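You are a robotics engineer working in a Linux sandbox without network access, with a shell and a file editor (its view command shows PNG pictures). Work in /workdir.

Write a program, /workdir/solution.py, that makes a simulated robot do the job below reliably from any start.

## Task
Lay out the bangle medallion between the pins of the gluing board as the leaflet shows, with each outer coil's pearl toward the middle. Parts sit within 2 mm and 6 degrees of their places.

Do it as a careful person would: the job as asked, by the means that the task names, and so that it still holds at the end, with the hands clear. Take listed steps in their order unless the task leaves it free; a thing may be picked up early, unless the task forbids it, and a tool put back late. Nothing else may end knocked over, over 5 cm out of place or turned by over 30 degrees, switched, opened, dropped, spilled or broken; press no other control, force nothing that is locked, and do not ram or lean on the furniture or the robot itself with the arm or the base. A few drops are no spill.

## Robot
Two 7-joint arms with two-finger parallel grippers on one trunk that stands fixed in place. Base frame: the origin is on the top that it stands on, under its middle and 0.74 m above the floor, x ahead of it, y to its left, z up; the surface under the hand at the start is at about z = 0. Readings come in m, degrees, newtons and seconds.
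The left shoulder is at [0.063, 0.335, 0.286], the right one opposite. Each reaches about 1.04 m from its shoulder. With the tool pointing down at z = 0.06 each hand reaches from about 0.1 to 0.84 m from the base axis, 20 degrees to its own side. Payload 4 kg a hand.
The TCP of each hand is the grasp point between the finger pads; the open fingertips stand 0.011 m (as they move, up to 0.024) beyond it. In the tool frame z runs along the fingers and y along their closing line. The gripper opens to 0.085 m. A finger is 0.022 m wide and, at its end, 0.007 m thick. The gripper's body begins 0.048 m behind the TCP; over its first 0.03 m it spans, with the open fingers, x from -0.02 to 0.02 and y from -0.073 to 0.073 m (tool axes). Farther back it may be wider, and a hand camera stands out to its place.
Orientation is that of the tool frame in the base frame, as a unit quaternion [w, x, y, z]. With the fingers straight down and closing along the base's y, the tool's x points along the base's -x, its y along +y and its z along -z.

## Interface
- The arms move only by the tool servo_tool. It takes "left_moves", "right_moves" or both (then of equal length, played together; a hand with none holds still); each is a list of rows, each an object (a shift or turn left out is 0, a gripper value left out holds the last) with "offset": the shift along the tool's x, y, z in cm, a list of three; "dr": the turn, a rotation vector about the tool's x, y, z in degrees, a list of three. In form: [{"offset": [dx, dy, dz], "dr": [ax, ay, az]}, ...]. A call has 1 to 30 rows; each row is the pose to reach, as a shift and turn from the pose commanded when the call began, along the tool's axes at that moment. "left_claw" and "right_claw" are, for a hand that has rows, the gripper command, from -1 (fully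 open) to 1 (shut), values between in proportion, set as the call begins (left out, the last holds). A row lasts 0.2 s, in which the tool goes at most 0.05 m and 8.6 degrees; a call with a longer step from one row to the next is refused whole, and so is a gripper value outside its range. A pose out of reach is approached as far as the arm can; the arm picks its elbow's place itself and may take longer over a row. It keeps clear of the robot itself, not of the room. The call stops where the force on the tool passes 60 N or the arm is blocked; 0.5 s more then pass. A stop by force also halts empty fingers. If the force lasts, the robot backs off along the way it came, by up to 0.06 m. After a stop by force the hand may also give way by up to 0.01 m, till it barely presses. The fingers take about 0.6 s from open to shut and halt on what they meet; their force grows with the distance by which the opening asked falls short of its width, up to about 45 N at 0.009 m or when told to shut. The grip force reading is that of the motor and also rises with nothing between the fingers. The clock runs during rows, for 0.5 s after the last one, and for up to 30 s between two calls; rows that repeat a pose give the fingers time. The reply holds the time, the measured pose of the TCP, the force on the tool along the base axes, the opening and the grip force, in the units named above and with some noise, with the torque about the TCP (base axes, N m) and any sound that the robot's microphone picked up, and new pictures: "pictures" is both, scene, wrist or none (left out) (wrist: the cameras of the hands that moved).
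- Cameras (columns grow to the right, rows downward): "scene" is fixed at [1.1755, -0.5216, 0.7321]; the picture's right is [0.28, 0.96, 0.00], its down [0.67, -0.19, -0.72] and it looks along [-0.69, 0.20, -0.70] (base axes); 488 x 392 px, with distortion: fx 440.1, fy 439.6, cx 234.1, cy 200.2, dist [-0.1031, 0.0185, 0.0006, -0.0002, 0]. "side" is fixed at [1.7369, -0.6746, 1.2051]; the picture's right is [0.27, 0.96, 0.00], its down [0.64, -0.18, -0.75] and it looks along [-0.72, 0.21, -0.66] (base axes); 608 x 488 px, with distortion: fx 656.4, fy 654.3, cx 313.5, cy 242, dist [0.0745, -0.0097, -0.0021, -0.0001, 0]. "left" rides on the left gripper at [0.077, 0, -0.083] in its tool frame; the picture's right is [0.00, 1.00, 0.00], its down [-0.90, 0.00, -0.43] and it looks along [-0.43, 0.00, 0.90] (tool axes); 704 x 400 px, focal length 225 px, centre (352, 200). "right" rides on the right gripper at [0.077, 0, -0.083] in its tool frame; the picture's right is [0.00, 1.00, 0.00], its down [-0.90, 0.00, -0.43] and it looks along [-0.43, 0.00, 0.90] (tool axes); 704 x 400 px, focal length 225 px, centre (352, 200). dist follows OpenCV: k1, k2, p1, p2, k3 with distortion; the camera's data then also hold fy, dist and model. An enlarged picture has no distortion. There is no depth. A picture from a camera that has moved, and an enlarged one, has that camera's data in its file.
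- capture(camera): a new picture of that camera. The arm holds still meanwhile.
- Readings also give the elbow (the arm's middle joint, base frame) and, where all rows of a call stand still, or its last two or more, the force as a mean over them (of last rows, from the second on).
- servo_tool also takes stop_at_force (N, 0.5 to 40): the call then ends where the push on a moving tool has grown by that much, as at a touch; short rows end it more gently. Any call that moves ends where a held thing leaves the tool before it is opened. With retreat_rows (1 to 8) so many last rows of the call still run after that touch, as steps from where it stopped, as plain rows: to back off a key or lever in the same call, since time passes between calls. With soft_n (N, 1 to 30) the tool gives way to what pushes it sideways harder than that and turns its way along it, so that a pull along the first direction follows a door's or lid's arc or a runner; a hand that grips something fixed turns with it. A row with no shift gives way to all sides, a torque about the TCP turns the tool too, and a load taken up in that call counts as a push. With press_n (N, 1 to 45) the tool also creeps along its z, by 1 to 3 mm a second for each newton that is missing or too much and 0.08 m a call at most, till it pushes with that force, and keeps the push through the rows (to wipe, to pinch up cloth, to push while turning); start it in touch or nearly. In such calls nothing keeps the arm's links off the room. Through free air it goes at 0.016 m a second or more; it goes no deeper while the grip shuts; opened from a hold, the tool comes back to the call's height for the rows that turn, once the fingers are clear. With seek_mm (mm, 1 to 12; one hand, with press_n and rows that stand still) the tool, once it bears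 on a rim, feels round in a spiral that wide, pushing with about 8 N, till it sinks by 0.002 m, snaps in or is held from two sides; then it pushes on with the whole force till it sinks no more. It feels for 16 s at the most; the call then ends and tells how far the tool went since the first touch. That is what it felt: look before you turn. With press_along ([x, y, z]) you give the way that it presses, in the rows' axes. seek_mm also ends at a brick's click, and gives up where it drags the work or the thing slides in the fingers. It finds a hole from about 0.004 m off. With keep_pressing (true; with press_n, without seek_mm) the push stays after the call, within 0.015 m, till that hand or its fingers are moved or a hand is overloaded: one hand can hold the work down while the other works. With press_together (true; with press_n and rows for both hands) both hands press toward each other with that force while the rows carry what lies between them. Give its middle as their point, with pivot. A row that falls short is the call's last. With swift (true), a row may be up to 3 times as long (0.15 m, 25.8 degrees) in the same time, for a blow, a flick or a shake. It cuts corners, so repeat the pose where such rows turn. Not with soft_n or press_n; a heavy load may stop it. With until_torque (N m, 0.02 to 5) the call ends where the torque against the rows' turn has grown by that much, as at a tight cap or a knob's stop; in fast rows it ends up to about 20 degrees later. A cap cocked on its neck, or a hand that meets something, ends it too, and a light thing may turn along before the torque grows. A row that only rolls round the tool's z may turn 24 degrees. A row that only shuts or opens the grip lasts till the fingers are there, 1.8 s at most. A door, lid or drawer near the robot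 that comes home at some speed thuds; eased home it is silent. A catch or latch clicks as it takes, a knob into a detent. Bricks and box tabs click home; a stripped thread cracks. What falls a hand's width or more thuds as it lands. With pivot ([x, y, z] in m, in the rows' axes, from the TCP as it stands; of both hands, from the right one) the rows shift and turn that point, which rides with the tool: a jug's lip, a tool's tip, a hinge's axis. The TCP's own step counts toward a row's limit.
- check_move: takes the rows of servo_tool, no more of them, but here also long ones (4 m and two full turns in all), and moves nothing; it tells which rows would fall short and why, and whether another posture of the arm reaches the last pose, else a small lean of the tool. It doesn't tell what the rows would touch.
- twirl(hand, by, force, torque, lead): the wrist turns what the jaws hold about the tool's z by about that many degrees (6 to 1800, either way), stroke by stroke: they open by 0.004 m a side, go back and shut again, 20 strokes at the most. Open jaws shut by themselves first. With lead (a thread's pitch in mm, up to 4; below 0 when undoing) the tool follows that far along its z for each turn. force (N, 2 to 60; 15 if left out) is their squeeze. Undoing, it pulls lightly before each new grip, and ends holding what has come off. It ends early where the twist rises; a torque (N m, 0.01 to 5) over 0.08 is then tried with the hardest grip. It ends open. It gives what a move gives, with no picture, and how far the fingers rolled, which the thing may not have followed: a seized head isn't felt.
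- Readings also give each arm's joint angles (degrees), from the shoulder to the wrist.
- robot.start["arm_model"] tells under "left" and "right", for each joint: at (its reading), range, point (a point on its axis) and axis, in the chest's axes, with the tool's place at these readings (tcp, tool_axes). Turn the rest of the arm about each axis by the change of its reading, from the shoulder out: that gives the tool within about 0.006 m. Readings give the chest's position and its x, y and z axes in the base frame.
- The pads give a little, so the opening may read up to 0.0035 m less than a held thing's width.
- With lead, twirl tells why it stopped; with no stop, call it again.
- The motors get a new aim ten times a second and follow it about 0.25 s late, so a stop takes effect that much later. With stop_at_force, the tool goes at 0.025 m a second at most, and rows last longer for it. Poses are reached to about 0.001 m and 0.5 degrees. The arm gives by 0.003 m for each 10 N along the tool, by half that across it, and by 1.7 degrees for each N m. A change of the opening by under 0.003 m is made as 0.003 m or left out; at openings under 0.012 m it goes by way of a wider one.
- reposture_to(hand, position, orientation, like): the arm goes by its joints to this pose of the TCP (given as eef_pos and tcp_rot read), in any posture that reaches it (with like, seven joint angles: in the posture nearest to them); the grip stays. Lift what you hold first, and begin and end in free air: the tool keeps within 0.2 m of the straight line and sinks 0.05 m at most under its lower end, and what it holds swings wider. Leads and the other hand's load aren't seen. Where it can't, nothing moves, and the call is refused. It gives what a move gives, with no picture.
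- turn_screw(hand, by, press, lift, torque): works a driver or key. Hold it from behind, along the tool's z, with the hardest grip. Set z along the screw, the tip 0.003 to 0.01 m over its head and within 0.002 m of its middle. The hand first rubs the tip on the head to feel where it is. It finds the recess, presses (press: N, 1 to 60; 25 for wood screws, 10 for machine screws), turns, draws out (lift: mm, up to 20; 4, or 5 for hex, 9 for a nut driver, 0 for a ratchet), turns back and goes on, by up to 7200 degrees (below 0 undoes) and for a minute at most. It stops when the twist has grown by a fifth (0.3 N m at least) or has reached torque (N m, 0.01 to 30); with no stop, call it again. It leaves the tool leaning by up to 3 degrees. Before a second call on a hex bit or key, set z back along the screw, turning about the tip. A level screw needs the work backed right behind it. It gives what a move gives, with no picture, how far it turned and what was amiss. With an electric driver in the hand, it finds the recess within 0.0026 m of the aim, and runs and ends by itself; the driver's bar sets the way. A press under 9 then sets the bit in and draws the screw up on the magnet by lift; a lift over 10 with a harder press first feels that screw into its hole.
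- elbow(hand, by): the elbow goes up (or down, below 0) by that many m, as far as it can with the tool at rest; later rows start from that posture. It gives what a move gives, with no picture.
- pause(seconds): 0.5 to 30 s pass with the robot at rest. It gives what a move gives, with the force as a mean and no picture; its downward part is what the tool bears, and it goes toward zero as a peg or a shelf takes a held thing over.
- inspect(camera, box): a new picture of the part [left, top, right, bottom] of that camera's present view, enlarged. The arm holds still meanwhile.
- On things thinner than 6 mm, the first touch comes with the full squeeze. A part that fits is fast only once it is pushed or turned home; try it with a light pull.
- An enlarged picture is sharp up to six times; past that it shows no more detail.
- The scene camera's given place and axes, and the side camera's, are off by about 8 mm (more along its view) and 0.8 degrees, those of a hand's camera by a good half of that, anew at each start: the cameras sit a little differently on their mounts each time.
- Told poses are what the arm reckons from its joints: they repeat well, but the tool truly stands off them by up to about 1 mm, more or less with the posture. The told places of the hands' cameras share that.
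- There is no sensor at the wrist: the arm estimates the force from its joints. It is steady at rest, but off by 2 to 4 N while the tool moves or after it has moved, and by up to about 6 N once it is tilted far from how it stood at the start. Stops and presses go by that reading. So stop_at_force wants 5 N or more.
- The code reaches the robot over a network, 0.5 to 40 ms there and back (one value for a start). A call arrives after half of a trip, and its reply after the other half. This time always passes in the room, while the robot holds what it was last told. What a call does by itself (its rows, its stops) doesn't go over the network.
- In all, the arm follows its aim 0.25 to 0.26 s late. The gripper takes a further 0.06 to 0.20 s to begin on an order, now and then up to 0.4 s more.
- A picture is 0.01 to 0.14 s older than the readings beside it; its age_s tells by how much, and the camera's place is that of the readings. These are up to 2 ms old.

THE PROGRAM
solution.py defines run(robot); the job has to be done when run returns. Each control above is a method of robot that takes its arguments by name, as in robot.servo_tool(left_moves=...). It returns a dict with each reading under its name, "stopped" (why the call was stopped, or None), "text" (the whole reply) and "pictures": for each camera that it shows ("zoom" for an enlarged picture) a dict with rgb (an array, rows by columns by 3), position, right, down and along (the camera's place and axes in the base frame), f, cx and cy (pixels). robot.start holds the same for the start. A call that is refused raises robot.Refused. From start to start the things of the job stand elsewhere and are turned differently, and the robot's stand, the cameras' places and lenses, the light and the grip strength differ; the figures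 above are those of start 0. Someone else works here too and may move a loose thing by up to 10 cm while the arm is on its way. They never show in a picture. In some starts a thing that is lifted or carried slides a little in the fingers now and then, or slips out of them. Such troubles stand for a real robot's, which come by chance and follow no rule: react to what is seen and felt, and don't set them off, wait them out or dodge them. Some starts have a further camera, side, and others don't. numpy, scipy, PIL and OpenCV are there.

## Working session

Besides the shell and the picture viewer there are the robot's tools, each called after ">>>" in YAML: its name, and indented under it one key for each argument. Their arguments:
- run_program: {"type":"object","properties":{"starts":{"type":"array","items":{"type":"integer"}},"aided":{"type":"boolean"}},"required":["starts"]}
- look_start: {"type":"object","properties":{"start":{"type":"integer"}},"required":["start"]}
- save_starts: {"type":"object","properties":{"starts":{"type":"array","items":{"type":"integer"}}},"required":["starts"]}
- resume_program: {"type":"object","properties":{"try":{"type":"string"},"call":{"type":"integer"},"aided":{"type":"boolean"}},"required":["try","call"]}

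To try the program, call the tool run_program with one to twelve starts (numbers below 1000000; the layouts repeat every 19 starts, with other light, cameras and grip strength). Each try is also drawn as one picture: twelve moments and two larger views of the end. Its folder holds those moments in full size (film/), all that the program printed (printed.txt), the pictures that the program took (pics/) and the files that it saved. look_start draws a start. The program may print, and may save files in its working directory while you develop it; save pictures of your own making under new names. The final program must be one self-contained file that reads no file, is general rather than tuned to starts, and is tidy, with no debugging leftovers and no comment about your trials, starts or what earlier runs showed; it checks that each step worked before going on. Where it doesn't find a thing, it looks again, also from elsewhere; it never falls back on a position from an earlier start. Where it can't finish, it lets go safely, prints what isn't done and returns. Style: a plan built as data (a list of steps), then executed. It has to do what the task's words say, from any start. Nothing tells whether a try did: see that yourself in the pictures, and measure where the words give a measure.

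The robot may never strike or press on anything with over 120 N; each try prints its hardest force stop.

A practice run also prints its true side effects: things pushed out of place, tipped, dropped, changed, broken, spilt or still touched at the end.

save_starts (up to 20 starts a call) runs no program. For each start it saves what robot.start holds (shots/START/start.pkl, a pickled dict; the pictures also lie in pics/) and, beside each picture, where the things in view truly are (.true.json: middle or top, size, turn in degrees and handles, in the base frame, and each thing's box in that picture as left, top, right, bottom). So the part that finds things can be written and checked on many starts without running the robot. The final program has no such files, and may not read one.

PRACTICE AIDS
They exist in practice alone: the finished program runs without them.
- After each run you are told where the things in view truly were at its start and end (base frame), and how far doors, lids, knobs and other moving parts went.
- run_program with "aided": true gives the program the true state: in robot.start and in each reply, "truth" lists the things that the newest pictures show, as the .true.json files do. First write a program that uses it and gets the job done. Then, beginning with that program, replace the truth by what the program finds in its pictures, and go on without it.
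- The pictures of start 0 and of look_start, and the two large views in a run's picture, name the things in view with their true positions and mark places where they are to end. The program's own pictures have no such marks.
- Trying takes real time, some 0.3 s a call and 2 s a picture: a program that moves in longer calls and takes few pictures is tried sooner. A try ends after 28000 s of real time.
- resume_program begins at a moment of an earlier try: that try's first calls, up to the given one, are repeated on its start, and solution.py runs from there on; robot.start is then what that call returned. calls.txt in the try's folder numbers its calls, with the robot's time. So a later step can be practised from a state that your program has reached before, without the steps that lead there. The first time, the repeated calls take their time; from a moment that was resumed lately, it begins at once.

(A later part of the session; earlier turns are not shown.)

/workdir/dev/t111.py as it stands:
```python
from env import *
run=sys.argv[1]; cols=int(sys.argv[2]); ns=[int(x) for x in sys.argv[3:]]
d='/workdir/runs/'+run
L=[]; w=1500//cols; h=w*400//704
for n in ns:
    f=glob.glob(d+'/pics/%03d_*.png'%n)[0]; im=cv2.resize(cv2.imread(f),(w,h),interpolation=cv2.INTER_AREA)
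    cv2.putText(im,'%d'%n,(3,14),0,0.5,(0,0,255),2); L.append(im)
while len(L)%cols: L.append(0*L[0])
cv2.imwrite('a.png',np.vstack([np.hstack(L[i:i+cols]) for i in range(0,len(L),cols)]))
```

View /workdir/dev/a.png

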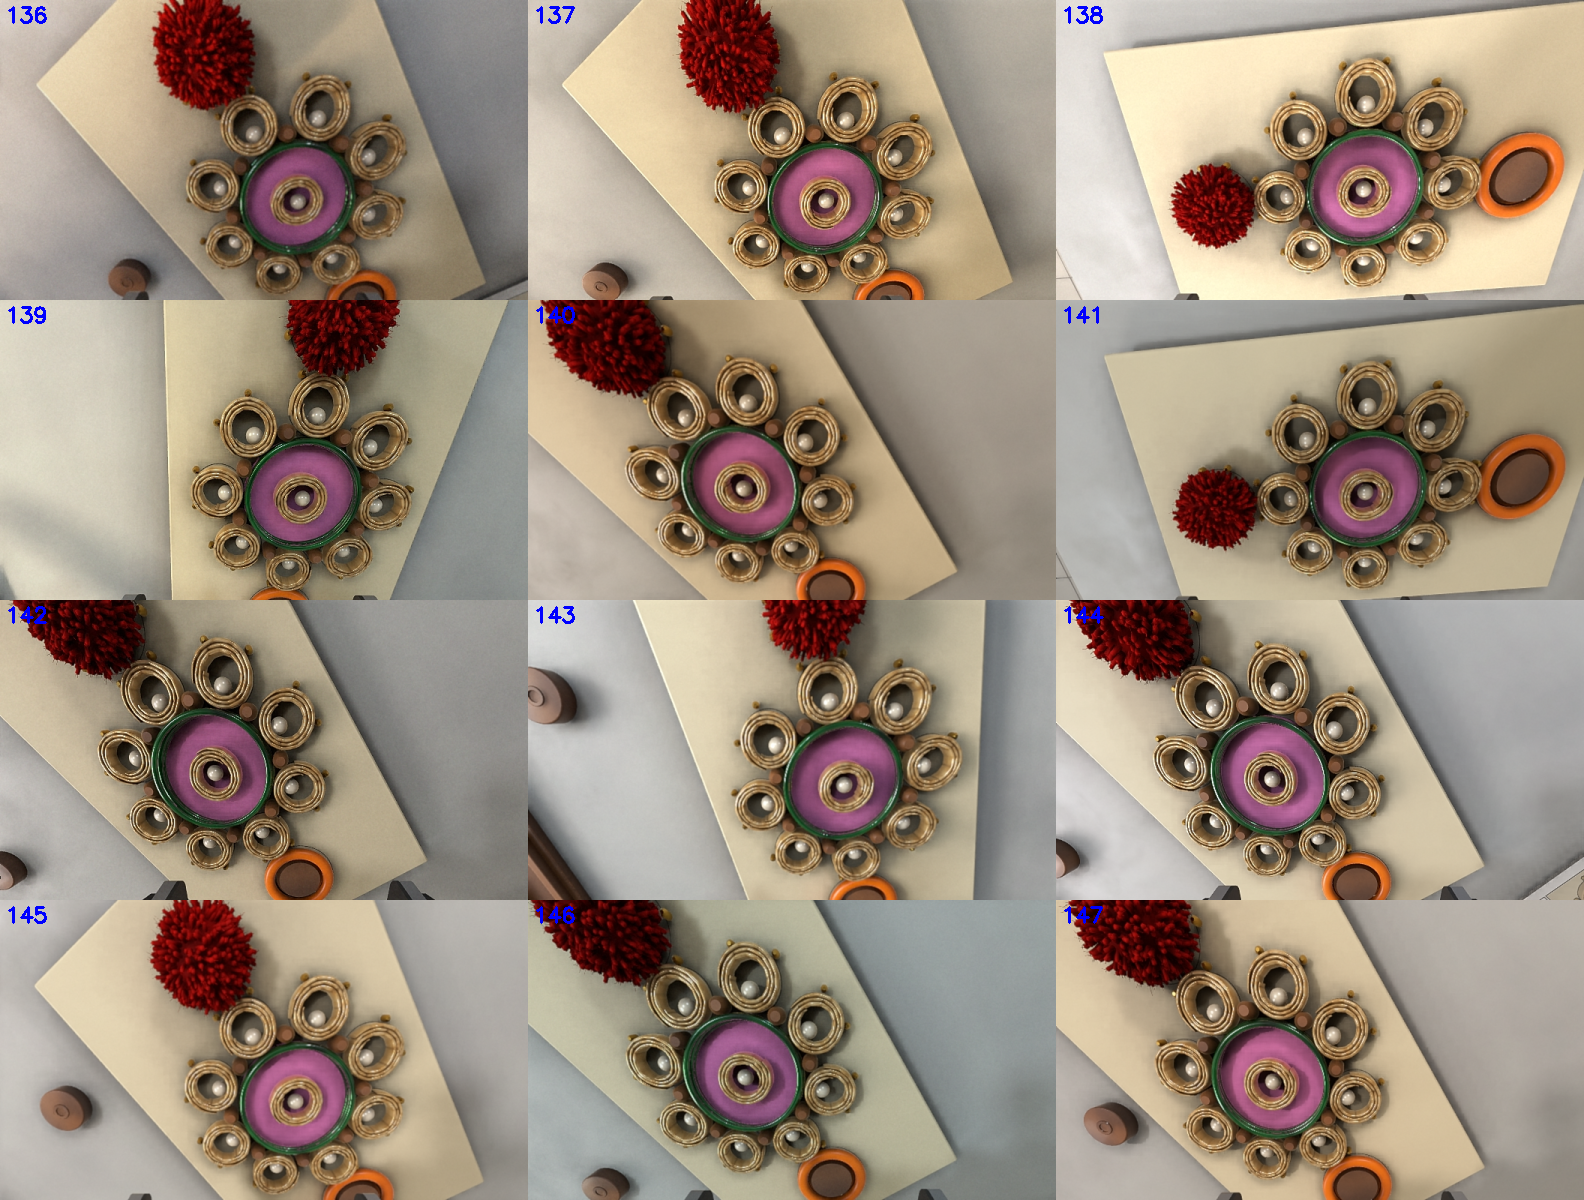

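>>> run_program:
  starts: [148,149,150,151,152,153,154,155,156,157,158,159]

```text
start 148: the program ran to its end; ended at 725 s after 654 calls; force stops 0; side effects: none; picture: runs/072_start148/film.png
truly, at the start (base frame, m): pink centre piece middle [0.473, -0.239, 0.006], turned 173.0 degrees; pearl coil middle [0.662, -0.47, 0.005], turned -61.0 degrees; pearl coil middle [0.741, -0.489, 0.005], turned -166.0 degrees; pearl coil middle [0.626, -0.512, 0.005], turned -122.0 degrees; pearl coil middle [0.718, -0.549, 0.005], turned 6.0 degrees; pearl coil middle [0.575, -0.548, 0.005], turned 84.0 degrees; pearl coil middle [0.647, -0.595, 0.005], turned -110.0 degrees; pearl coil middle [0.526, -0.593, 0.005], turned 118.0 degrees; pearl coil middle [0.589, -0.689, 0.005], turned 28.0 degrees; thin bangle middle [0.373, -0.186, 0.018], turned 138.0 degrees; thin bangle middle [0.307, -0.259, 0.018], turned 138.0 degrees; thin bangle middle [0.241, -0.331, 0.018], turned 138.0 degrees; loose pearl middle [0.417, -0.342, 0.017], turned 131.0 degrees; hanging ring middle [0.31, -0.396, 0.004], turned 135.0 degrees; tight pompom middle [0.219, -0.45, 0.017], turned -161.0 degrees; medallion leaflet middle [0.325, -0.711, 0.133], turned 131.0 degrees
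truly, at the end (base frame, m): pink centre piece middle [0.496, -0.451, 0.024], turned 142.0 degrees; pearl coil middle [0.546, -0.451, 0.023], turned 1.0 degrees; pearl coil middle [0.496, -0.402, 0.023], turned 90.0 degrees; pearl coil middle [0.532, -0.486, 0.023], turned -45.0 degrees; pearl coil middle [0.462, -0.416, 0.023], turned 136.0 degrees; pearl coil middle [0.497, -0.5, 0.023], turned -89.0 degrees; pearl coil middle [0.531, -0.417, 0.023], turned 46.0 degrees; pearl coil middle [0.462, -0.486, 0.023], turned -137.0 degrees; pearl coil middle [0.447, -0.451, 0.023], turned 180.0 degrees; thin bangle middle [0.497, -0.45, 0.027], turned 99.0 degrees; thin bangle middle [0.497, -0.451, 0.021], turned 92.0 degrees; thin bangle middle [0.497, -0.452, 0.024], turned 107.0 degrees; loose pearl middle [0.496, -0.451, 0.024], turned 115.0 degrees; hanging ring middle [0.433, -0.514, 0.022], turned 172.0 degrees; tight pompom middle [0.557, -0.391, 0.035], turned -114.0 degrees; gluing board middle [0.497, -0.451, 0.016], turned 135.0 degrees
coil 6: it doesn't lie on its seat yet.
bangle 1: it doesn't lie on its seat yet.
bangle 2: it doesn't lie on its seat yet.
pearl: it doesn't lie on its seat yet.
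pompom: it doesn't lie on its seat yet.
The medallion is laid out.

start 149: the program ran to its end; ended at 625 s after 628 calls; force stops 0; side effects: none; picture: runs/072_start149/film.png
truly, at the start (base frame, m): pink centre piece middle [0.507, -0.239, 0.006], turned 144.0 degrees; pearl coil middle [0.7, -0.413, 0.005], turned -72.0 degrees; pearl coil middle [0.74, -0.483, 0.005], turned 176.0 degrees; pearl coil middle [0.63, -0.503, 0.005], turned -142.0 degrees; pearl coil middle [0.685, -0.55, 0.005], turned -27.0 degrees; pearl coil middle [0.584, -0.557, 0.005], turned 48.0 degrees; pearl coil middle [0.636, -0.604, 0.005], turned -100.0 degrees; pearl coil middle [0.497, -0.633, 0.005], turned 159.0 degrees; pearl coil middle [0.56, -0.615, 0.005], turned 21.0 degrees; thin bangle middle [0.385, -0.196, 0.018], turned 131.0 degrees; thin bangle middle [0.311, -0.261, 0.018], turned 131.0 degrees; thin bangle middle [0.238, -0.326, 0.018], turned 131.0 degrees; loose pearl middle [0.375, -0.298, 0.017], turned 136.0 degrees; hanging ring middle [0.401, -0.358, 0.004], turned -160.0 degrees; tight pompom middle [0.422, -0.267, 0.017], turned 41.0 degrees; bangle rest middle [0.311, -0.261, 0.008], turned 131.0 degrees
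truly, at the end (base frame, m): pink centre piece middle [0.497, -0.45, 0.024], turned 122.0 degrees; pearl coil middle [0.546, -0.451, 0.023], turned 3.0 degrees; pearl coil middle [0.447, -0.45, 0.023], turned -179.0 degrees; pearl coil middle [0.532, -0.486, 0.023], turned -43.0 degrees; pearl coil middle [0.531, -0.416, 0.023], turned 47.0 degrees; pearl coil middle [0.462, -0.486, 0.023], turned -137.0 degrees; pearl coil middle [0.462, -0.416, 0.023], turned 135.0 degrees; pearl coil middle [0.497, -0.402, 0.023], turned 88.0 degrees; pearl coil middle [0.497, -0.5, 0.023], turned -89.0 degrees; thin bangle middle [0.497, -0.452, 0.024], turned 93.0 degrees; thin bangle middle [0.496, -0.45, 0.021], turned 102.0 degrees; thin bangle middle [0.497, -0.451, 0.027], turned 109.0 degrees; loose pearl middle [0.497, -0.452, 0.024], turned 114.0 degrees; hanging ring middle [0.435, -0.514, 0.022], turned 179.0 degrees; tight pompom middle [0.556, -0.391, 0.035], turned 27.0 degrees; gluing board middle [0.497, -0.451, 0.016], turned 135.0 degrees
coil 4: it doesn't lie on its seat yet.
bangle 1: it doesn't lie on its seat yet.
bangle 2: it doesn't lie on its seat yet.
bangle 3: it doesn't lie on its seat yet.
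pearl: it doesn't lie on its seat yet.
The medallion is laid out.

start 150: the program ran to its end; ended at 957 s after 799 calls; force stops 0; side effects: none; picture: runs/072_start150/film.png
truly, at the start (base frame, m): pink centre piece middle [0.574, -0.249, 0.006], turned -141.0 degrees; pearl coil middle [0.695, -0.411, 0.005], turned -20.0 degrees; pearl coil middle [0.749, -0.526, 0.005], turned 146.0 degrees; pearl coil middle [0.621, -0.532, 0.005], turned -139.0 degrees; pearl coil middle [0.687, -0.514, 0.005], turned -20.0 degrees; pearl coil middle [0.561, -0.56, 0.005], turned 70.0 degrees; pearl coil middle [0.506, -0.665, 0.005], turned -100.0 degrees; pearl coil middle [0.525, -0.597, 0.005], turned 147.0 degrees; pearl coil middle [0.648, -0.58, 0.005], turned 46.0 degrees; thin bangle middle [0.417, -0.195, 0.018], turned 134.0 degrees; thin bangle middle [0.346, -0.262, 0.018], turned 134.0 degrees; thin bangle middle [0.275, -0.33, 0.018], turned 134.0 degrees; loose pearl middle [0.445, -0.253, 0.017], turned 44.0 degrees; hanging ring middle [0.332, -0.167, 0.004], turned -58.0 degrees; tight pompom middle [0.313, -0.426, 0.017], turned 123.0 degrees; medallion leaflet middle [0.341, -0.743, 0.133], turned 128.0 degrees
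truly, at the end (base frame, m): pink centre piece middle [0.495, -0.45, 0.024], turned -162.0 degrees; pearl coil middle [0.53, -0.417, 0.023], turned 46.0 degrees; pearl coil middle [0.447, -0.451, 0.023], turned 178.0 degrees; pearl coil middle [0.53, -0.485, 0.023], turned -46.0 degrees; pearl coil middle [0.545, -0.451, 0.023], turned 2.0 degrees; pearl coil middle [0.461, -0.486, 0.023], turned -137.0 degrees; pearl coil middle [0.462, -0.415, 0.023], turned 131.0 degrees; pearl coil middle [0.496, -0.499, 0.023], turned -90.0 degrees; pearl coil middle [0.496, -0.402, 0.023], turned 92.0 degrees; thin bangle middle [0.496, -0.45, 0.027], turned 96.0 degrees; thin bangle middle [0.495, -0.451, 0.021], turned 102.0 degrees; thin bangle middle [0.495, -0.451, 0.024], turned 103.0 degrees; loose pearl middle [0.445, -0.253, 0.017], turned 44.0 degrees; hanging ring middle [0.332, -0.167, 0.004], turned -58.0 degrees; tight pompom middle [0.313, -0.426, 0.017], turned 123.0 degrees; gluing board middle [0.496, -0.451, 0.016], turned 135.0 degrees
truly, parts that move: pink craft box right lid wing turns from 90 (shut) to 0 (open) degrees: 0 at the start, 0 to 0 on the way, 0 at the end
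centre piece: it doesn't lie on its seat yet.
coil 2: the arm stopped short (stopped in row 6 (right hand): the held thing left the tool; the commanded pose is now the measured one).
coil 2: it doesn't lie on its seat yet.
coil 2: it doesn't lie on its seat yet.
coil 3: the fingers closed on nothing.
bangle 1: it doesn't lie on its seat yet.
bangle 2: it doesn't lie on its seat yet.
bangle 3: it doesn't lie on its seat yet.
pearl: the fingers can't get at it.
pearl: the fingers can't get at it.
pearl: the fingers can't get at it.
pearl: the fingers can't get at it.
pearl: the fingers can't get at it.
pearl: the fingers can't get at it.
pearl: the fingers can't get at it.
pearl: the fingers can't get at it.
pearl: the fingers can't get at it.
pearl: the fingers can't get at it.
Stopping: the pearl can't be laid.
Not done, or not seen to be: pearl, hanging ring, pompom.

start 151: the program ran to its end; ended at 659 s after 605 calls; force stops 0; side effects: none; picture: runs/072_start151/film.png
truly, at the start (base frame, m): pink centre piece middle [0.306, 0.448, 0.006], turned -119.0 degrees; pearl coil middle [0.404, 0.621, 0.005], turned 23.0 degrees; pearl coil middle [0.532, 0.678, 0.005], turned -133.0 degrees; pearl coil middle [0.536, 0.587, 0.005], turned -40.0 degrees; pearl coil middle [0.601, 0.669, 0.005], turned 47.0 degrees; pearl coil middle [0.501, 0.627, 0.005], turned -165.0 degrees; pearl coil middle [0.6, 0.557, 0.005], turned -16.0 degrees; pearl coil middle [0.668, 0.484, 0.005], turned -135.0 degrees; pearl coil middle [0.672, 0.566, 0.005], turned 97.0 degrees; thin bangle middle [0.237, 0.339, 0.018], turned -134.0 degrees; thin bangle middle [0.307, 0.271, 0.018], turned -134.0 degrees; thin bangle middle [0.377, 0.202, 0.018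], turned -134.0 degrees; loose pearl middle [0.323, 0.351, 0.017], turned -162.0 degrees; hanging ring middle [0.39, 0.379, 0.004], turned -51.0 degrees; tight pompom middle [0.461, 0.247, 0.017], turned -20.0 degrees; bangle rest middle [0.307, 0.271, 0.008], turned -134.0 degrees
truly, at the end (base frame, m): pink centre piece middle [0.486, 0.461, 0.024], turned -128.0 degrees; pearl coil middle [0.486, 0.51, 0.023], turned 91.0 degrees; pearl coil middle [0.452, 0.496, 0.023], turned 135.0 degrees; pearl coil middle [0.536, 0.461, 0.023], turned 3.0 degrees; pearl coil middle [0.487, 0.412, 0.023], turned -88.0 degrees; pearl coil middle [0.522, 0.495, 0.023], turned 47.0 degrees; pearl coil middle [0.521, 0.426, 0.023], turned -44.0 degrees; pearl coil middle [0.437, 0.462, 0.023], turned 180.0 degrees; pearl coil middle [0.452, 0.427, 0.023], turned -135.0 degrees; thin bangle middle [0.486, 0.462, 0.024], turned -104.0 degrees; thin bangle middle [0.487, 0.461, 0.021], turned -91.0 degrees; thin bangle middle [0.486, 0.462, 0.027], turned -97.0 degrees; loose pearl middle [0.487, 0.461, 0.024], turned -148.0 degrees; hanging ring middle [0.55, 0.398, 0.022], turned -45.0 degrees; tight pompom middle [0.426, 0.522, 0.035], turned 18.0 degrees; gluing board middle [0.487, 0.461, 0.016], turned -135.0 degrees
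coil 3: it is no longer where it was.
bangle 1: it doesn't lie on its seat yet.
bangle 3: it doesn't lie on its seat yet.
The medallion is laid out.

start 152: the program ran to its end; ended at 680 s after 600 calls; force stops 0; side effects: none; picture: runs/072_start152/film.png
truly, at the start (base frame, m): pink centre piece middle [0.549, -0.249, 0.006], turned -138.0 degrees; pearl coil middle [0.689, -0.446, 0.005], turned -61.0 degrees; pearl coil middle [0.734, -0.521, 0.005], turned 164.0 degrees; pearl coil middle [0.627, -0.505, 0.005], turned -111.0 degrees; pearl coil middle [0.676, -0.568, 0.005], turned -42.0 degrees; pearl coil middle [0.57, -0.546, 0.005], turned 76.0 degrees; pearl coil middle [0.6, -0.595, 0.005], turned -76.0 degrees; pearl coil middle [0.532, -0.61, 0.005], turned 139.0 degrees; pearl coil middle [0.667, -0.643, 0.005], turned 58.0 degrees; thin bangle middle [0.416, -0.162, 0.018], turned 138.0 degrees; thin bangle middle [0.35, -0.234, 0.018], turned 138.0 degrees; thin bangle middle [0.284, -0.306, 0.018], turned 138.0 degrees; loose pearl middle [0.464, -0.318, 0.017], turned 162.0 degrees; hanging ring middle [0.372, -0.367, 0.004], turned 129.0 degrees; tight pompom middle [0.156, -0.417, 0.017], turned -93.0 degrees; medallion leaflet middle [0.321, -0.633, 0.133], turned 134.0 degrees
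truly, at the end (base frame, m): pink centre piece middle [0.497, -0.452, 0.024], turned -160.0 degrees; pearl coil middle [0.545, -0.451, 0.023], turned 1.0 degrees; pearl coil middle [0.462, -0.416, 0.023], turned 133.0 degrees; pearl coil middle [0.531, -0.486, 0.023], turned -41.0 degrees; pearl coil middle [0.497, -0.402, 0.023], turned 92.0 degrees; pearl coil middle [0.462, -0.486, 0.023], turned -133.0 degrees; pearl coil middle [0.531, -0.417, 0.023], turned 46.0 degrees; pearl coil middle [0.496, -0.5, 0.023], turned -91.0 degrees; pearl coil middle [0.448, -0.451, 0.023], turned 180.0 degrees; thin bangle middle [0.497, -0.451, 0.027], turned 100.0 degrees; thin bangle middle [0.496, -0.45, 0.024], turned 107.0 degrees; thin bangle middle [0.496, -0.45, 0.021], turned 107.0 degrees; loose pearl middle [0.496, -0.451, 0.024], turned 143.0 degrees; hanging ring middle [0.434, -0.514, 0.022], turned 151.0 degrees; tight pompom middle [0.557, -0.39, 0.035], turned -90.0 degrees; gluing board middle [0.497, -0.451, 0.016], turned 135.0 degrees
coil 1: the arm stopped short (stopped in row 9 (right hand): the held thing left the tool; the commanded pose is now the measured one).
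coil 3: it doesn't lie on its seat yet.
coil 4: the arm stopped short (stopped in row 8 (right hand): the held thing left the tool; the commanded pose is now the measured one).
pearl: it doesn't lie on its seat yet.
The medallion is laid out.

start 153: the program ran to its end; ended at 593 s after 540 calls; force stops 0; side effects: none; picture: runs/072_start153/film.png
truly, at the start (base frame, m): pink centre piece middle [0.471, -0.198, 0.006], turned -44.0 degrees; pearl coil middle [0.626, -0.338, 0.005], turned -53.0 degrees; pearl coil middle [0.658, -0.469, 0.005], turned 154.0 degrees; pearl coil middle [0.626, -0.521, 0.005], turned -130.0 degrees; pearl coil middle [0.735, -0.457, 0.005], turned -51.0 degrees; pearl coil middle [0.564, -0.565, 0.005], turned 78.0 degrees; pearl coil middle [0.624, -0.606, 0.005], turned -108.0 degrees; pearl coil middle [0.518, -0.627, 0.005], turned 147.0 degrees; pearl coil middle [0.682, -0.566, 0.005], turned 64.0 degrees; thin bangle middle [0.347, -0.234, 0.018], turned 138.0 degrees; thin bangle middle [0.281, -0.306, 0.018], turned 138.0 degrees; thin bangle middle [0.215, -0.379, 0.018], turned 138.0 degrees; loose pearl middle [0.468, -0.291, 0.017], turned 144.0 degrees; hanging ring middle [0.387, -0.317, 0.004], turned 105.0 degrees; tight pompom middle [0.304, -0.405, 0.017], turned -93.0 degrees; gluing board middle [0.497, -0.451, 0.016], turned 135.0 degrees
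truly, at the end (base frame, m): pink centre piece middle [0.497, -0.451, 0.024], turned -74.0 degrees; pearl coil middle [0.532, -0.416, 0.023], turned 46.0 degrees; pearl coil middle [0.546, -0.452, 0.023], turned 3.0 degrees; pearl coil middle [0.531, -0.486, 0.023], turned -45.0 degrees; pearl coil middle [0.448, -0.451, 0.023], turned -179.0 degrees; pearl coil middle [0.463, -0.485, 0.024], turned -136.0 degrees; pearl coil middle [0.497, -0.402, 0.023], turned 89.0 degrees; pearl coil middle [0.496, -0.5, 0.023], turned -90.0 degrees; pearl coil middle [0.462, -0.416, 0.023], turned 134.0 degrees; thin bangle middle [0.497, -0.451, 0.024], turned 94.0 degrees; thin bangle middle [0.497, -0.45, 0.021], turned 132.0 degrees; thin bangle middle [0.497, -0.451, 0.027], turned -169.0 degrees; loose pearl middle [0.496, -0.451, 0.024], turned 122.0 degrees; hanging ring middle [0.433, -0.514, 0.022], turned 75.0 degrees; tight pompom middle [0.558, -0.391, 0.035], turned -76.0 degrees; gluing board middle [0.497, -0.451, 0.016], turned 135.0 degrees
coil 5: it doesn't lie on its seat yet.
The medallion is laid out.

start 154: the program ran to its end; ended at 556 s after 515 calls; force stops 0; side effects: none; picture: runs/072_start154/film.png
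truly, at the start (base frame, m): pink centre piece middle [0.563, -0.248, 0.006], turned -111.0 degrees; pearl coil middle [0.675, -0.386, 0.005], turned -74.0 degrees; pearl coil middle [0.7, -0.515, 0.005], turned 136.0 degrees; pearl coil middle [0.656, -0.462, 0.005], turned -155.0 degrees; pearl coil middle [0.687, -0.573, 0.005], turned -49.0 degrees; pearl coil middle [0.589, -0.551, 0.005], turned 69.0 degrees; pearl coil middle [0.637, -0.639, 0.005], turned -81.0 degrees; pearl coil middle [0.488, -0.639, 0.005], turned 132.0 degrees; pearl coil middle [0.53, -0.664, 0.005], turned 39.0 degrees; thin bangle middle [0.37, -0.241, 0.018], turned 133.0 degrees; thin bangle middle [0.299, -0.308, 0.018], turned 133.0 degrees; thin bangle middle [0.227, -0.375, 0.018], turned 133.0 degrees; loose pearl middle [0.475, -0.284, 0.017], turned 138.0 degrees; hanging ring middle [0.401, -0.363, 0.004], turned 168.0 degrees; tight pompom middle [0.314, -0.538, 0.017], turned 159.0 degrees; gluing board middle [0.497, -0.451, 0.016], turned 135.0 degrees
truly, at the end (base frame, m): pink centre piece middle [0.497, -0.452, 0.024], turned -133.0 degrees; pearl coil middle [0.546, -0.451, 0.023], turned 1.0 degrees; pearl coil middle [0.531, -0.416, 0.023], turned 44.0 degrees; pearl coil middle [0.531, -0.486, 0.023], turned -46.0 degrees; pearl coil middle [0.496, -0.402, 0.023], turned 90.0 degrees; pearl coil middle [0.462, -0.486, 0.023], turned -137.0 degrees; pearl coil middle [0.448, -0.451, 0.023], turned -180.0 degrees; pearl coil middle [0.496, -0.5, 0.023], turned -92.0 degrees; pearl coil middle [0.462, -0.416, 0.023], turned 133.0 degrees; thin bangle middle [0.498, -0.452, 0.024], turned 102.0 degrees; thin bangle middle [0.498, -0.451, 0.021], turned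 102.0 degrees; thin bangle middle [0.498, -0.452, 0.027], turned 102.0 degrees; loose pearl middle [0.497, -0.451, 0.024], turned 115.0 degrees; hanging ring middle [0.435, -0.514, 0.022], turned 151.0 degrees; tight pompom middle [0.557, -0.39, 0.035], turned -171.0 degrees; gluing board middle [0.497, -0.451, 0.016], turned 135.0 degrees
The medallion is laid out.

start 155: the program ran to its end; ended at 540 s after 522 calls; force stops 0; side effects: none; picture: runs/072_start155/film.png
truly, at the start (base frame, m): pink centre piece middle [0.46, -0.265, 0.006], turned 142.0 degrees; pearl coil middle [0.683, -0.399, 0.005], turned -58.0 degrees; pearl coil middle [0.717, -0.478, 0.005], turned -163.0 degrees; pearl coil middle [0.608, -0.501, 0.005], turned -153.0 degrees; pearl coil middle [0.652, -0.467, 0.005], turned -60.0 degrees; pearl coil middle [0.571, -0.574, 0.005], turned 91.0 degrees; pearl coil middle [0.683, -0.597, 0.005], turned -111.0 degrees; pearl coil middle [0.528, -0.621, 0.005], turned 153.0 degrees; pearl coil middle [0.658, -0.653, 0.005], turned 32.0 degrees; thin bangle middle [0.384, -0.176, 0.018], turned 135.0 degrees; thin bangle middle [0.315, -0.245, 0.018], turned 135.0 degrees; thin bangle middle [0.246, -0.315, 0.018], turned 135.0 degrees; loose pearl middle [0.414, -0.347, 0.017], turned 132.0 degrees; hanging ring middle [0.341, -0.418, 0.004], turned 139.0 degrees; tight pompom middle [0.581, -0.293, 0.017], turned -172.0 degrees; medallion leaflet middle [0.291, -0.598, 0.133], turned 133.0 degrees
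truly, at the end (base frame, m): pink centre piece middle [0.497, -0.451, 0.024], turned 124.0 degrees; pearl coil middle [0.545, -0.451, 0.023], turned 2.0 degrees; pearl coil middle [0.532, -0.417, 0.023], turned 44.0 degrees; pearl coil middle [0.496, -0.5, 0.023], turned -92.0 degrees; pearl coil middle [0.531, -0.486, 0.023], turned -42.0 degrees; pearl coil middle [0.462, -0.486, 0.023], turned -138.0 degrees; pearl coil middle [0.462, -0.416, 0.023], turned 134.0 degrees; pearl coil middle [0.497, -0.402, 0.023], turned 89.0 degrees; pearl coil middle [0.448, -0.451, 0.023], turned -180.0 degrees; thin bangle middle [0.497, -0.451, 0.027], turned 98.0 degrees; thin bangle middle [0.497, -0.452, 0.021], turned 99.0 degrees; thin bangle middle [0.497, -0.452, 0.024], turned 112.0 degrees; loose pearl middle [0.496, -0.451, 0.024], turned 117.0 degrees; hanging ring middle [0.434, -0.514, 0.022], turned 131.0 degrees; tight pompom middle [0.557, -0.39, 0.035], turned 173.0 degrees; gluing board middle [0.497, -0.451, 0.016], turned 135.0 degrees
bangle 3: it doesn't lie on its seat yet.
The medallion is laid out.

start 156: the program ran to its end; ended at 679 s after 621 calls; force stops 0; side effects: none; picture: runs/072_start156/film.png
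truly, at the start (base frame, m): pink centre piece middle [0.493, -0.253, 0.006], turned -163.0 degrees; pearl coil middle [0.659, -0.469, 0.005], turned -72.0 degrees; pearl coil middle [0.737, -0.492, 0.005], turned 161.0 degrees; pearl coil middle [0.629, -0.515, 0.005], turned -152.0 degrees; pearl coil middle [0.694, -0.565, 0.005], turned -23.0 degrees; pearl coil middle [0.548, -0.567, 0.005], turned 67.0 degrees; pearl coil middle [0.607, -0.606, 0.005], turned -108.0 degrees; pearl coil middle [0.492, -0.629, 0.005], turned 36.0 degrees; pearl coil middle [0.642, -0.668, 0.005], turned 57.0 degrees; thin bangle middle [0.389, -0.163, 0.018], turned 135.0 degrees; thin bangle middle [0.32, -0.232, 0.018], turned 135.0 degrees; thin bangle middle [0.251, -0.302, 0.018], turned 135.0 degrees; hanging ring middle [0.346, -0.383, 0.004], turned -23.0 degrees; tight pompom middle [0.251, -0.431, 0.017], turned 74.0 degrees; gluing board middle [0.496, -0.451, 0.016], turned 135.0 degrees; medallion leaflet middle [0.27, -0.652, 0.133], turned 135.0 degrees
truly, at the end (base frame, m): pink centre piece middle [0.497, -0.451, 0.024], turned 174.0 degrees; pearl coil middle [0.545, -0.451, 0.023], turned 2.0 degrees; pearl coil middle [0.462, -0.416, 0.023], turned 134.0 degrees; pearl coil middle [0.531, -0.486, 0.023], turned -44.0 degrees; pearl coil middle [0.496, -0.402, 0.023], turned 91.0 degrees; pearl coil middle [0.461, -0.486, 0.023], turned -136.0 degrees; pearl coil middle [0.531, -0.416, 0.023], turned 42.0 degrees; pearl coil middle [0.496, -0.5, 0.023], turned -89.0 degrees; pearl coil middle [0.447, -0.451, 0.023], turned 179.0 degrees; thin bangle middle [0.497, -0.451, 0.027], turned 91.0 degrees; thin bangle middle [0.497, -0.452, 0.021], turned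 98.0 degrees; thin bangle middle [0.497, -0.451, 0.024], turned 99.0 degrees; loose pearl middle [0.497, -0.452, 0.024], turned 113.0 degrees; hanging ring middle [0.434, -0.514, 0.022], turned -39.0 degrees; tight pompom middle [0.558, -0.39, 0.035], turned 86.0 degrees; gluing board middle [0.496, -0.451, 0.016], turned 135.0 degrees
coil 4: the fingers closed on nothing.
coil 6: the arm stopped short (stopped in row 8 (right hand): the held thing left the tool; the commanded pose is now the measured one).
bangle 1: it doesn't lie on its seat yet.
pompom: it doesn't lie on its seat yet.
The medallion is laid out.

start 157: the program ran to its end; ended at 578 s after 531 calls; force stops 0; side effects: none; picture: runs/072_start157/film.png
truly, at the start (base frame, m): pink centre piece middle [0.302, 0.409, 0.006], turned -66.0 degrees; pearl coil middle [0.509, 0.624, 0.005], turned 48.0 degrees; pearl coil middle [0.589, 0.66, 0.005], turned -70.0 degrees; pearl coil middle [0.537, 0.574, 0.005], turned -34.0 degrees; pearl coil middle [0.622, 0.613, 0.005], turned 44.0 degrees; pearl coil middle [0.605, 0.519, 0.005], turned 162.0 degrees; pearl coil middle [0.744, 0.447, 0.005], turned -34.0 degrees; pearl coil middle [0.663, 0.323, 0.005], turned -156.0 degrees; pearl coil middle [0.709, 0.505, 0.005], turned 130.0 degrees; thin bangle middle [0.287, 0.283, 0.018], turned -132.0 degrees; thin bangle middle [0.359, 0.217, 0.018], turned -132.0 degrees; thin bangle middle [0.431, 0.151, 0.018], turned -132.0 degrees; loose pearl middle [0.432, 0.317, 0.017], turned -129.0 degrees; hanging ring middle [0.439, 0.595, 0.004], turned -53.0 degrees; tight pompom middle [0.537, 0.211, 0.017], turned -80.0 degrees; bangle rest middle [0.359, 0.217, 0.008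], turned -132.0 degrees
truly, at the end (base frame, m): pink centre piece middle [0.523, 0.426, 0.024], turned -69.0 degrees; pearl coil middle [0.522, 0.474, 0.023], turned 89.0 degrees; pearl coil middle [0.522, 0.376, 0.023], turned -90.0 degrees; pearl coil middle [0.571, 0.425, 0.023], turned -2.0 degrees; pearl coil middle [0.487, 0.46, 0.023], turned 135.0 degrees; pearl coil middle [0.557, 0.39, 0.023], turned -47.0 degrees; pearl coil middle [0.488, 0.391, 0.023], turned -137.0 degrees; pearl coil middle [0.473, 0.426, 0.023], turned -180.0 degrees; pearl coil middle [0.557, 0.46, 0.023], turned 48.0 degrees; thin bangle middle [0.522, 0.426, 0.024], turned -101.0 degrees; thin bangle middle [0.522, 0.426, 0.021], turned -101.0 degrees; thin bangle middle [0.523, 0.425, 0.027], turned -95.0 degrees; loose pearl middle [0.522, 0.426, 0.024], turned -114.0 degrees; hanging ring middle [0.584, 0.364, 0.022], turned -59.0 degrees; tight pompom middle [0.461, 0.486, 0.035], turned -46.0 degrees; gluing board middle [0.522, 0.426, 0.016], turned -135.0 degrees
coil 1: the fingers closed on nothing.
The medallion is laid out.

start 158: the program ran to its end; ended at 572 s after 586 calls; force stops 0; side effects: none; picture: runs/072_start158/film.png
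truly, at the start (base frame, m): pink centre piece middle [0.438, -0.384, 0.006], turned 126.0 degrees; pearl coil middle [0.708, -0.509, 0.005], turned -61.0 degrees; pearl coil middle [0.798, -0.505, 0.005], turned -178.0 degrees; pearl coil middle [0.66, -0.56, 0.005], turned -130.0 degrees; pearl coil middle [0.723, -0.575, 0.005], turned -53.0 degrees; pearl coil middle [0.607, -0.605, 0.005], turned 103.0 degrees; pearl coil middle [0.652, -0.655, 0.005], turned -117.0 degrees; pearl coil middle [0.449, -0.65, 0.005], turned 157.0 degrees; pearl coil middle [0.667, -0.713, 0.005], turned 32.0 degrees; thin bangle middle [0.404, -0.232, 0.018], turned 141.0 degrees; thin bangle middle [0.342, -0.308, 0.018], turned 141.0 degrees; thin bangle middle [0.28, -0.384, 0.018], turned 141.0 degrees; loose pearl middle [0.64, -0.359, 0.017], turned 114.0 degrees; hanging ring middle [0.309, -0.479, 0.004], turned -16.0 degrees; tight pompom middle [0.517, -0.689, 0.017], turned 109.0 degrees; gluing board middle [0.532, -0.486, 0.016], turned 135.0 degrees
truly, at the end (base frame, m): pink centre piece middle [0.531, -0.487, 0.024], turned 119.0 degrees; pearl coil middle [0.58, -0.486, 0.023], turned 1.0 degrees; pearl coil middle [0.496, -0.451, 0.023], turned 134.0 degrees; pearl coil middle [0.566, -0.52, 0.023], turned -45.0 degrees; pearl coil middle [0.566, -0.452, 0.023], turned 44.0 degrees; pearl coil middle [0.531, -0.535, 0.023], turned -90.0 degrees; pearl coil middle [0.532, -0.437, 0.023], turned 89.0 degrees; pearl coil middle [0.495, -0.521, 0.023], turned -137.0 degrees; pearl coil middle [0.482, -0.486, 0.023], turned -179.0 degrees; thin bangle middle [0.532, -0.486, 0.027], turned 104.0 degrees; thin bangle middle [0.532, -0.486, 0.021], turned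 117.0 degrees; thin bangle middle [0.531, -0.486, 0.024], turned -167.0 degrees; loose pearl middle [0.532, -0.487, 0.024], turned 99.0 degrees; hanging ring middle [0.469, -0.549, 0.022], turned -15.0 degrees; tight pompom middle [0.592, -0.426, 0.035], turned 140.0 degrees; gluing board middle [0.531, -0.486, 0.016], turned 135.0 degrees
coil 3: it doesn't lie on its seat yet.
coil 4: it doesn't lie on its seat yet.
bangle 1: it doesn't lie on its seat yet.
The medallion is laid out.

start 159: the program ran to its end; ended at 581 s after 544 calls; force stops 0; side effects: none; picture: runs/072_start159/film.png
truly, at the start (base frame, m): pink centre piece middle [0.459, -0.291, 0.006], turned 149.0 degrees; pearl coil middle [0.667, -0.444, 0.005], turned -54.0 degrees; pearl coil middle [0.718, -0.42, 0.005], turned -177.0 degrees; pearl coil middle [0.635, -0.511, 0.005], turned -137.0 degrees; pearl coil middle [0.728, -0.494, 0.005], turned -45.0 degrees; pearl coil middle [0.568, -0.549, 0.005], turned 61.0 degrees; pearl coil middle [0.686, -0.597, 0.005], turned -105.0 degrees; pearl coil middle [0.496, -0.652, 0.005], turned 157.0 degrees; pearl coil middle [0.525, -0.601, 0.005], turned 18.0 degrees; thin bangle middle [0.393, -0.192, 0.018], turned 130.0 degrees; thin bangle middle [0.318, -0.255, 0.018], turned 130.0 degrees; thin bangle middle [0.242, -0.317, 0.018], turned 130.0 degrees; loose pearl middle [0.366, -0.381, 0.017], turned 134.0 degrees; hanging ring middle [0.629, -0.322, 0.004], turned -93.0 degrees; tight pompom middle [0.293, -0.406, 0.017], turned -44.0 degrees; gluing board middle [0.496, -0.451, 0.016], turned 135.0 degrees
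truly, at the end (base frame, m): pink centre piece middle [0.496, -0.452, 0.024], turned 126.0 degrees; pearl coil middle [0.545, -0.452, 0.023], turned 0.0 degrees; pearl coil middle [0.531, -0.417, 0.023], turned 44.0 degrees; pearl coil middle [0.531, -0.487, 0.023], turned -45.0 degrees; pearl coil middle [0.496, -0.403, 0.023], turned 92.0 degrees; pearl coil middle [0.461, -0.487, 0.023], turned -137.0 degrees; pearl coil middle [0.447, -0.452, 0.023], turned 179.0 degrees; pearl coil middle [0.461, -0.416, 0.023], turned 134.0 degrees; pearl coil middle [0.496, -0.501, 0.023], turned -86.0 degrees; thin bangle middle [0.495, -0.453, 0.024], turned 98.0 degrees; thin bangle middle [0.496, -0.453, 0.021], turned 98.0 degrees; thin bangle middle [0.496, -0.452, 0.027], turned 106.0 degrees; loose pearl middle [0.496, -0.452, 0.024], turned 126.0 degrees; hanging ring middle [0.434, -0.515, 0.022], turned -161.0 degrees; tight pompom middle [0.556, -0.391, 0.035], turned -29.0 degrees; gluing board middle [0.496, -0.452, 0.016], turned 135.0 degrees
coil 2: it doesn't lie on its seat yet.
bangle 1: it doesn't lie on its seat yet.
bangle 2: it doesn't lie on its seat yet.
The medallion is laid out.
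```

```bash
cd /workdir/dev; ls ../runs/072_start150/pics/*.png | wc -l; cat t110.py; cat fr.py; cat ../src/60_ground.py
```

```text
287
from env import *
run,a,b=sys.argv[1],int(sys.argv[2]),int(sys.argv[3]); cols=int(sys.argv[4]) if len(sys.argv)>4 else 5; step=int(sys.argv[5]) if len(sys.argv)>5 else 1
d='/workdir/runs/'+run
fs=sorted(glob.glob(d+'/pics/*.png'),key=lambda f:int(f.split('/')[-1].split('_')[0]))
T={int(l.split()[0]):float(l.split()[1]) for l in open(d+'/calls.txt') if l.split()[0].isdigit()}
L=[]; w=1500//cols; h=w*400//704
for f in [f for f in fs if a<=int(f.split('/')[-1].split('_')[0])<=b][::step]:
    n=int(f.split('/')[-1].split('_')[0]); im=cv2.resize(cv2.imread(f),(w,h),interpolation=cv2.INTER_AREA)
    cv2.putText(im,'%d t%.0f'%(n,T.get(n,0)),(3,14),0,0.5,(0,0,255),2); L.append(im)
while len(L)%cols: L.append(0*L[0])
cv2.imwrite('a.png',np.vstack([np.hstack(L[i:i+cols]) for i in range(0,len(L),cols)])); print(len(L))
from env import *
class Final:
    def __init__(s,run,guess):
        s.d='/workdir/runs/'+run
        s.fs={int(f.split('/')[-1].split('_')[0]):f for f in glob.glob(s.d+'/pics/*.png') if not f.split('/')[-1].startswith('000')}
        s.ns=sorted(s.fs); s.mount=np.eye(4); s.cast=0.0; s.board=guess; S=[]
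        for n in [n for n in s.ns if 'zoom' in s.fs[n]][:5]:
            v=s.view(n); f=refit_board(v,s.board)
            if f.count>120:
                S.append((v.told,inverse(v.camera)@f.frame)); s.mount,s.board=solve_mount(S)
                patch=apply(f.frame,lattice(*[np.arange(-20,21,4)]*2,[0])); c=np.nanmedian(v.colours(patch[None])[0],0); s.cast=s.cast+c-c.mean()-CREAM
        print('cal',len(S),six(s.mount),origin(s.board),yaw_of(s.board))
    def view(s,n):
        f=s.fs[n]; j=json.load(open(f[:-4]+'.json')); return View(dict(j,rgb=cv2.imread(f)[...,::-1]),s.mount,s.cast)
# ---------------------------------------------------------------- obstacles

LEAFLET_SIZE = (193.0, 420.0, 265.0)    # depth, width and height as it stands
LEAFLET_PRINT = 400.0                   # the width of what is printed on it
LEAFLET_SLOPE = np.tan(np.radians(60))
WORK_HALF = 450.0                       # parts are sought this far from the board


class Relief:
    """A height map of what stands about a centre, each thing widened by a margin."""
    HALF = 650

    def __init__(self, centre, margin):
        self.corner, self.margin = np.asarray(centre)[:2] - self.HALF, margin
        self.heights = np.zeros((2 * self.HALF, 2 * self.HALF), np.float32)

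    def add(self, frame, reach, height):
        """Raise the map to height(x, y), a function of the frame's coordinates, within reach of its origin."""
        middle, reach = origin(frame)[:2] - self.corner, reach + self.margin + 2
        low, high = np.clip([middle - reach, middle + reach], 0, 2 * self.HALF).astype(int)
        local = apply(inverse(level(origin(frame), yaw_of(frame))),
                      lattice(np.arange(low[0], high[0]), np.arange(low[1], high[1]), [0]) + [*self.corner, 0])
        window = self.heights[low[0]:high[0], low[1]:high[1]]
        np.maximum(window, height(local[:, 0], local[:, 1]).reshape(window.shape), out=window)

    def add_post(self, frame, radius, height):
        self.add(frame, radius, lambda x, y: (np.hypot(x, y) < radius + self.margin) * (origin(frame)[2] + height))

    def add_block(self, frame, half, height):
        self.add(frame, np.hypot(*half), lambda x, y: (origin(frame)[2] + height) * (
            (np.abs(x) < half[0] + self.margin) & (np.abs(y) < half[1] + self.margin)))

    def add_leaflet(self, front, doubt):
        depth, width, height = LEAFLET_SIZE
        ahead, reach = 2 + 5 * self.margin, width / 2 + (3 + doubt / 2) * self.margin
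        self.add(front, np.hypot(depth + ahead, reach), lambda x, y: np.clip(
            (ahead - x) * LEAFLET_SLOPE, 0, height + ahead) * ((x > -depth - ahead) & (np.abs(y) < reach)))

    def gap(self, frames, points):
        """For each frame, the least height of its points over the map."""
        placed = apply(frames, points)
        cells = np.clip(np.rint(placed[..., :2] - self.corner).astype(int), 0, 2 * self.HALF - 1)
        return (placed[..., 2] - self.heights[cells[..., 0], cells[..., 1]]).min(-1)


def box_skin(spacing, *spans):
    points = lattice(*(np.linspace(low, high, int((high - low) / spacing) + 2) for low, high in spans))
    return points[((points == points.min(0)) | (points == points.max(0))).any(1)]


HAND_BODY = np.vstack([
    box_skin(22, (30, 100), (-20, 20), (-118, -77)), box_skin(22, (30, 78), (-50, 50), (-165, -130)),
    box_skin(22, (-60, -30), (-25, 25), (-130, -80)),
    *(45 * toward(np.arange(0, 360, 30.0)) + depth * Z for depth in range(-340, -70, 22))])


def hand_skin(closed, opened):
    """Points on the hand, in the tool frame, that cover its fingers from one opening to the other."""
    tip, pad = fingertip(closed), (-PAD_HALF, PAD_HALF)
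    finger = np.vstack([box_skin(3, pad, (closed / 2, opened / 2 + 7), (tip - 7, tip)),
                        box_skin(5, pad, (closed / 2, opened / 2 + 7), (-20, tip - 10)),
                        box_skin(4, (-8, 8), (opened / 2 + 10, opened / 2 + 13.5), (-20, tip - 7)),
                        box_skin(14, (-14, 14), (closed / 2, opened / 2 + 24), (-40, -20)),
                        box_skin(20, (-20, 20), (closed / 2, opened / 2 + 33), (-60, -40)),
                        box_skin(20, (-20, 20), (0, min(opened / 2 + 43, 73)), (-100, -60))])
    return np.vstack([finger, finger * [1, -1, 1], HAND_BODY])


def stereo_points(first, second):
    """The places of the features that two views share."""
    finder = cv2.SIFT_create(contrastThreshold=0.02)
    features = [finder.detectAndCompute(cv2.cvtColor(view.rgb, cv2.COLOR_RGB2GRAY), None) for view in (first, second)]
    if min(len(keys) for keys, _ in features) < 2:
        return np.zeros((0, 3))
    pairs = np.array([(*features[0][0][best.queryIdx].pt, *features[1][0][best.trainIdx].pt)
                      for best, other in cv2.BFMatcher().knnMatch(features[0][1], features[1][1], 2)
                      if best.distance < 0.8 * other.distance]).reshape(-1, 4)
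    rays, other_rays, base = first.rays(pairs[:, :2]), second.rays(pairs[:, 2:]), origin(second.camera - first.camera)
    normals = np.cross(rays, other_rays)
    ranges = (np.cross(base, other_rays) * normals).sum(1) / (length(normals) ** 2 + 1e-12)
    agree = np.abs((unit(np.cross(base, rays)) * other_rays).sum(1)) < 0.005
    return (origin(first.camera) + ranges[:, None] * rays)[agree & (ranges > 100) & (ranges < 800)]


def find_leaflet(points):
    """The frame of the middle of the leaning sheet's foot, x pointing out of it, and its doubt sideways; or None."""
    points = points[(points[:, 2] > 25) & (points[:, 2] < LEAFLET_SIZE[2])]
    if len(points) < 25:
        return None
    yaws = np.arange(0, 360, 0.5)
    fronts = toward(yaws) @ points.T + points[:, 2] / LEAFLET_SLOPE
    support = np.array([(np.abs(row - row[:, None]) < 5).sum(1) for row in fronts])
    best, example = np.unravel_index(support.argmax(), support.shape)
    on_sheet = np.abs(fronts[best] - fronts[best, example]) < 7
    along = points[on_sheet] @ toward(yaws[best] + 90)
    along = along[np.abs(along - np.median(along)) < 0.75 * LEAFLET_SIZE[1]]
    if len(along) < 25:
        return None
    middle = [np.median(fronts[best, on_sheet]), (along.max() + along.min()) / 2, 0]
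    return about(Z, yaws[best]) @ pose(middle), max(LEAFLET_PRINT - np.ptp(along), 0) / 2


def find_rest(view, bangle):
    """The frame of the dark bar under a bangle, x along it; None if it lies on none."""
    frames = lattice(np.arange(-90, 90, 2), np.arange(-20, 21, 2))
    frames = level([*origin(bangle)[:2], 0], frames[:, 0]) @ pose(np.outer(frames[:, 1], Y))
    left, bar, right = (
        np.nan_to_num(view.colours(apply(frames, lattice(np.arange(-39, 40, 6), across, [7]))) @ BRIGHT,
                      nan=5).mean(1) for across in ((27, 30, 36), (-23, -20, 0, 20, 23), (-27, -30, -36)))
    contrast = (left + right) / 2 - bar - np.abs(left - right) / 4
    return frames[contrast.argmax()] if contrast.max() > 0.35 else None
```

View /workdir/runs/072_start150/film.png

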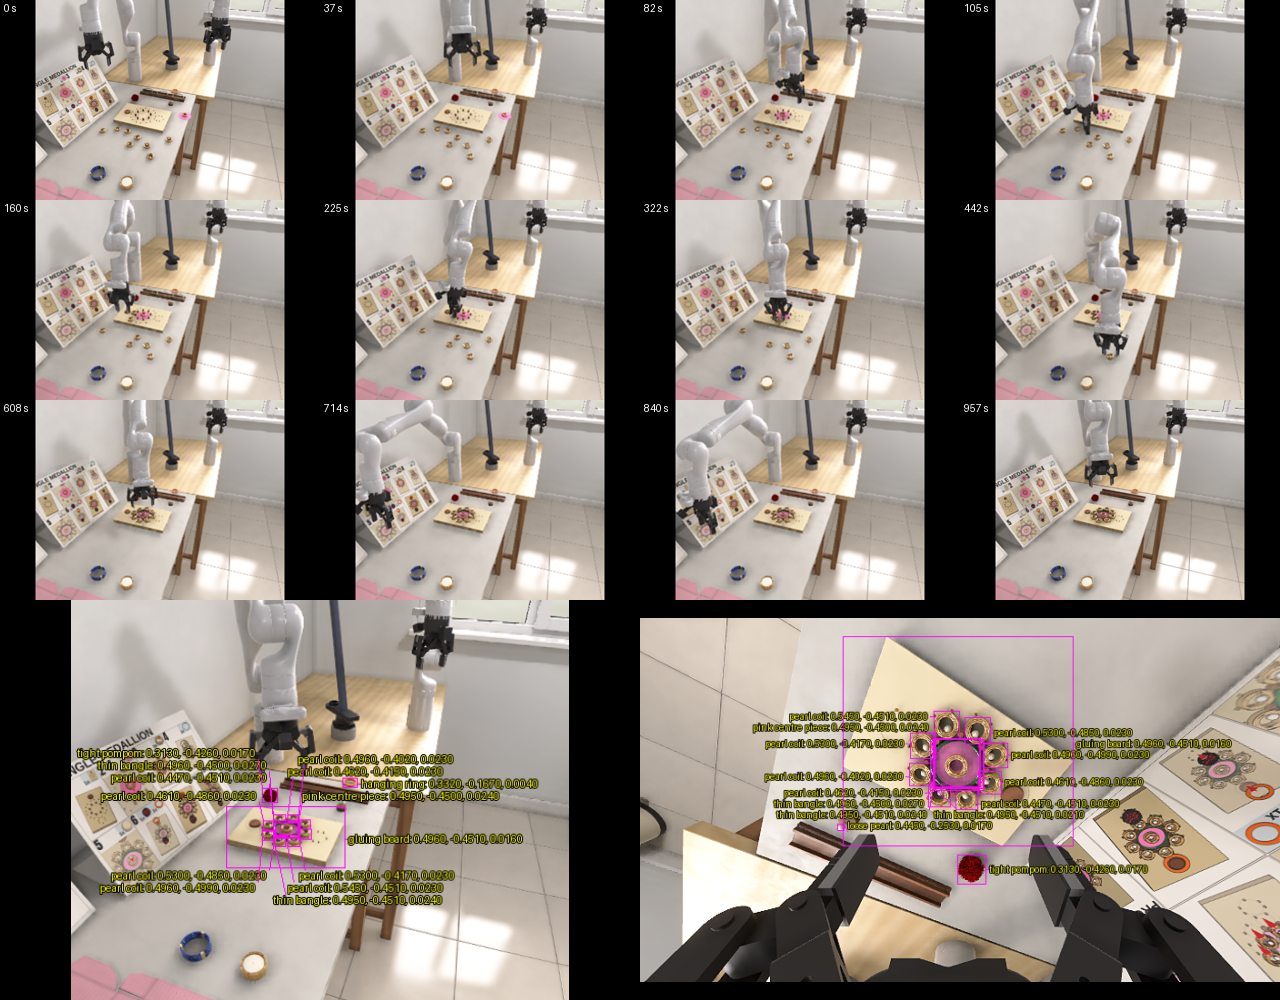

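```bash
cd /workdir/dev; ls ../runs/072_start150/pics/*.png | xargs -n1 basename | sort -n | awk 'NR<=26 || NR>=200 && NR<=226' | tr '\n' ' '; python t111.py 072_start150 4 $(ls ../runs/072_start150/pics/*.png | xargs -n1 basename | sort -n | awk -F_ '(NR>=11 && NR<=24) || NR>=278 {print $1+0}')
```

```text
000_left.png 000_right.png 000_scene.png 000_side.png 007_right.png 010_zoom.png 013_zoom.png 018_zoom.png 022_zoom.png 026_zoom.png 030_right.png 031_zoom.png 033_right.png 034_zoom.png 038_right.png 039_zoom.png 041_right.png 042_zoom.png 045_zoom.png 047_zoom.png 049_zoom.png 052_zoom.png 059_zoom.png 060_zoom.png 070_zoom.png 078_zoom.png 651_zoom.png 653_right.png 654_zoom.png 657_right.png 658_zoom.png 660_right.png 661_zoom.png 664_zoom.png 668_zoom.png 672_zoom.png 675_right.png 676_zoom.png 678_right.png 679_zoom.png 682_right.png 683_zoom.png 685_right.png 686_zoom.png 689_zoom.png 693_zoom.png 698_zoom.png 701_right.png 702_zoom.png 704_right.png 705_zoom.png 708_right.png 709_zoom.png 
```

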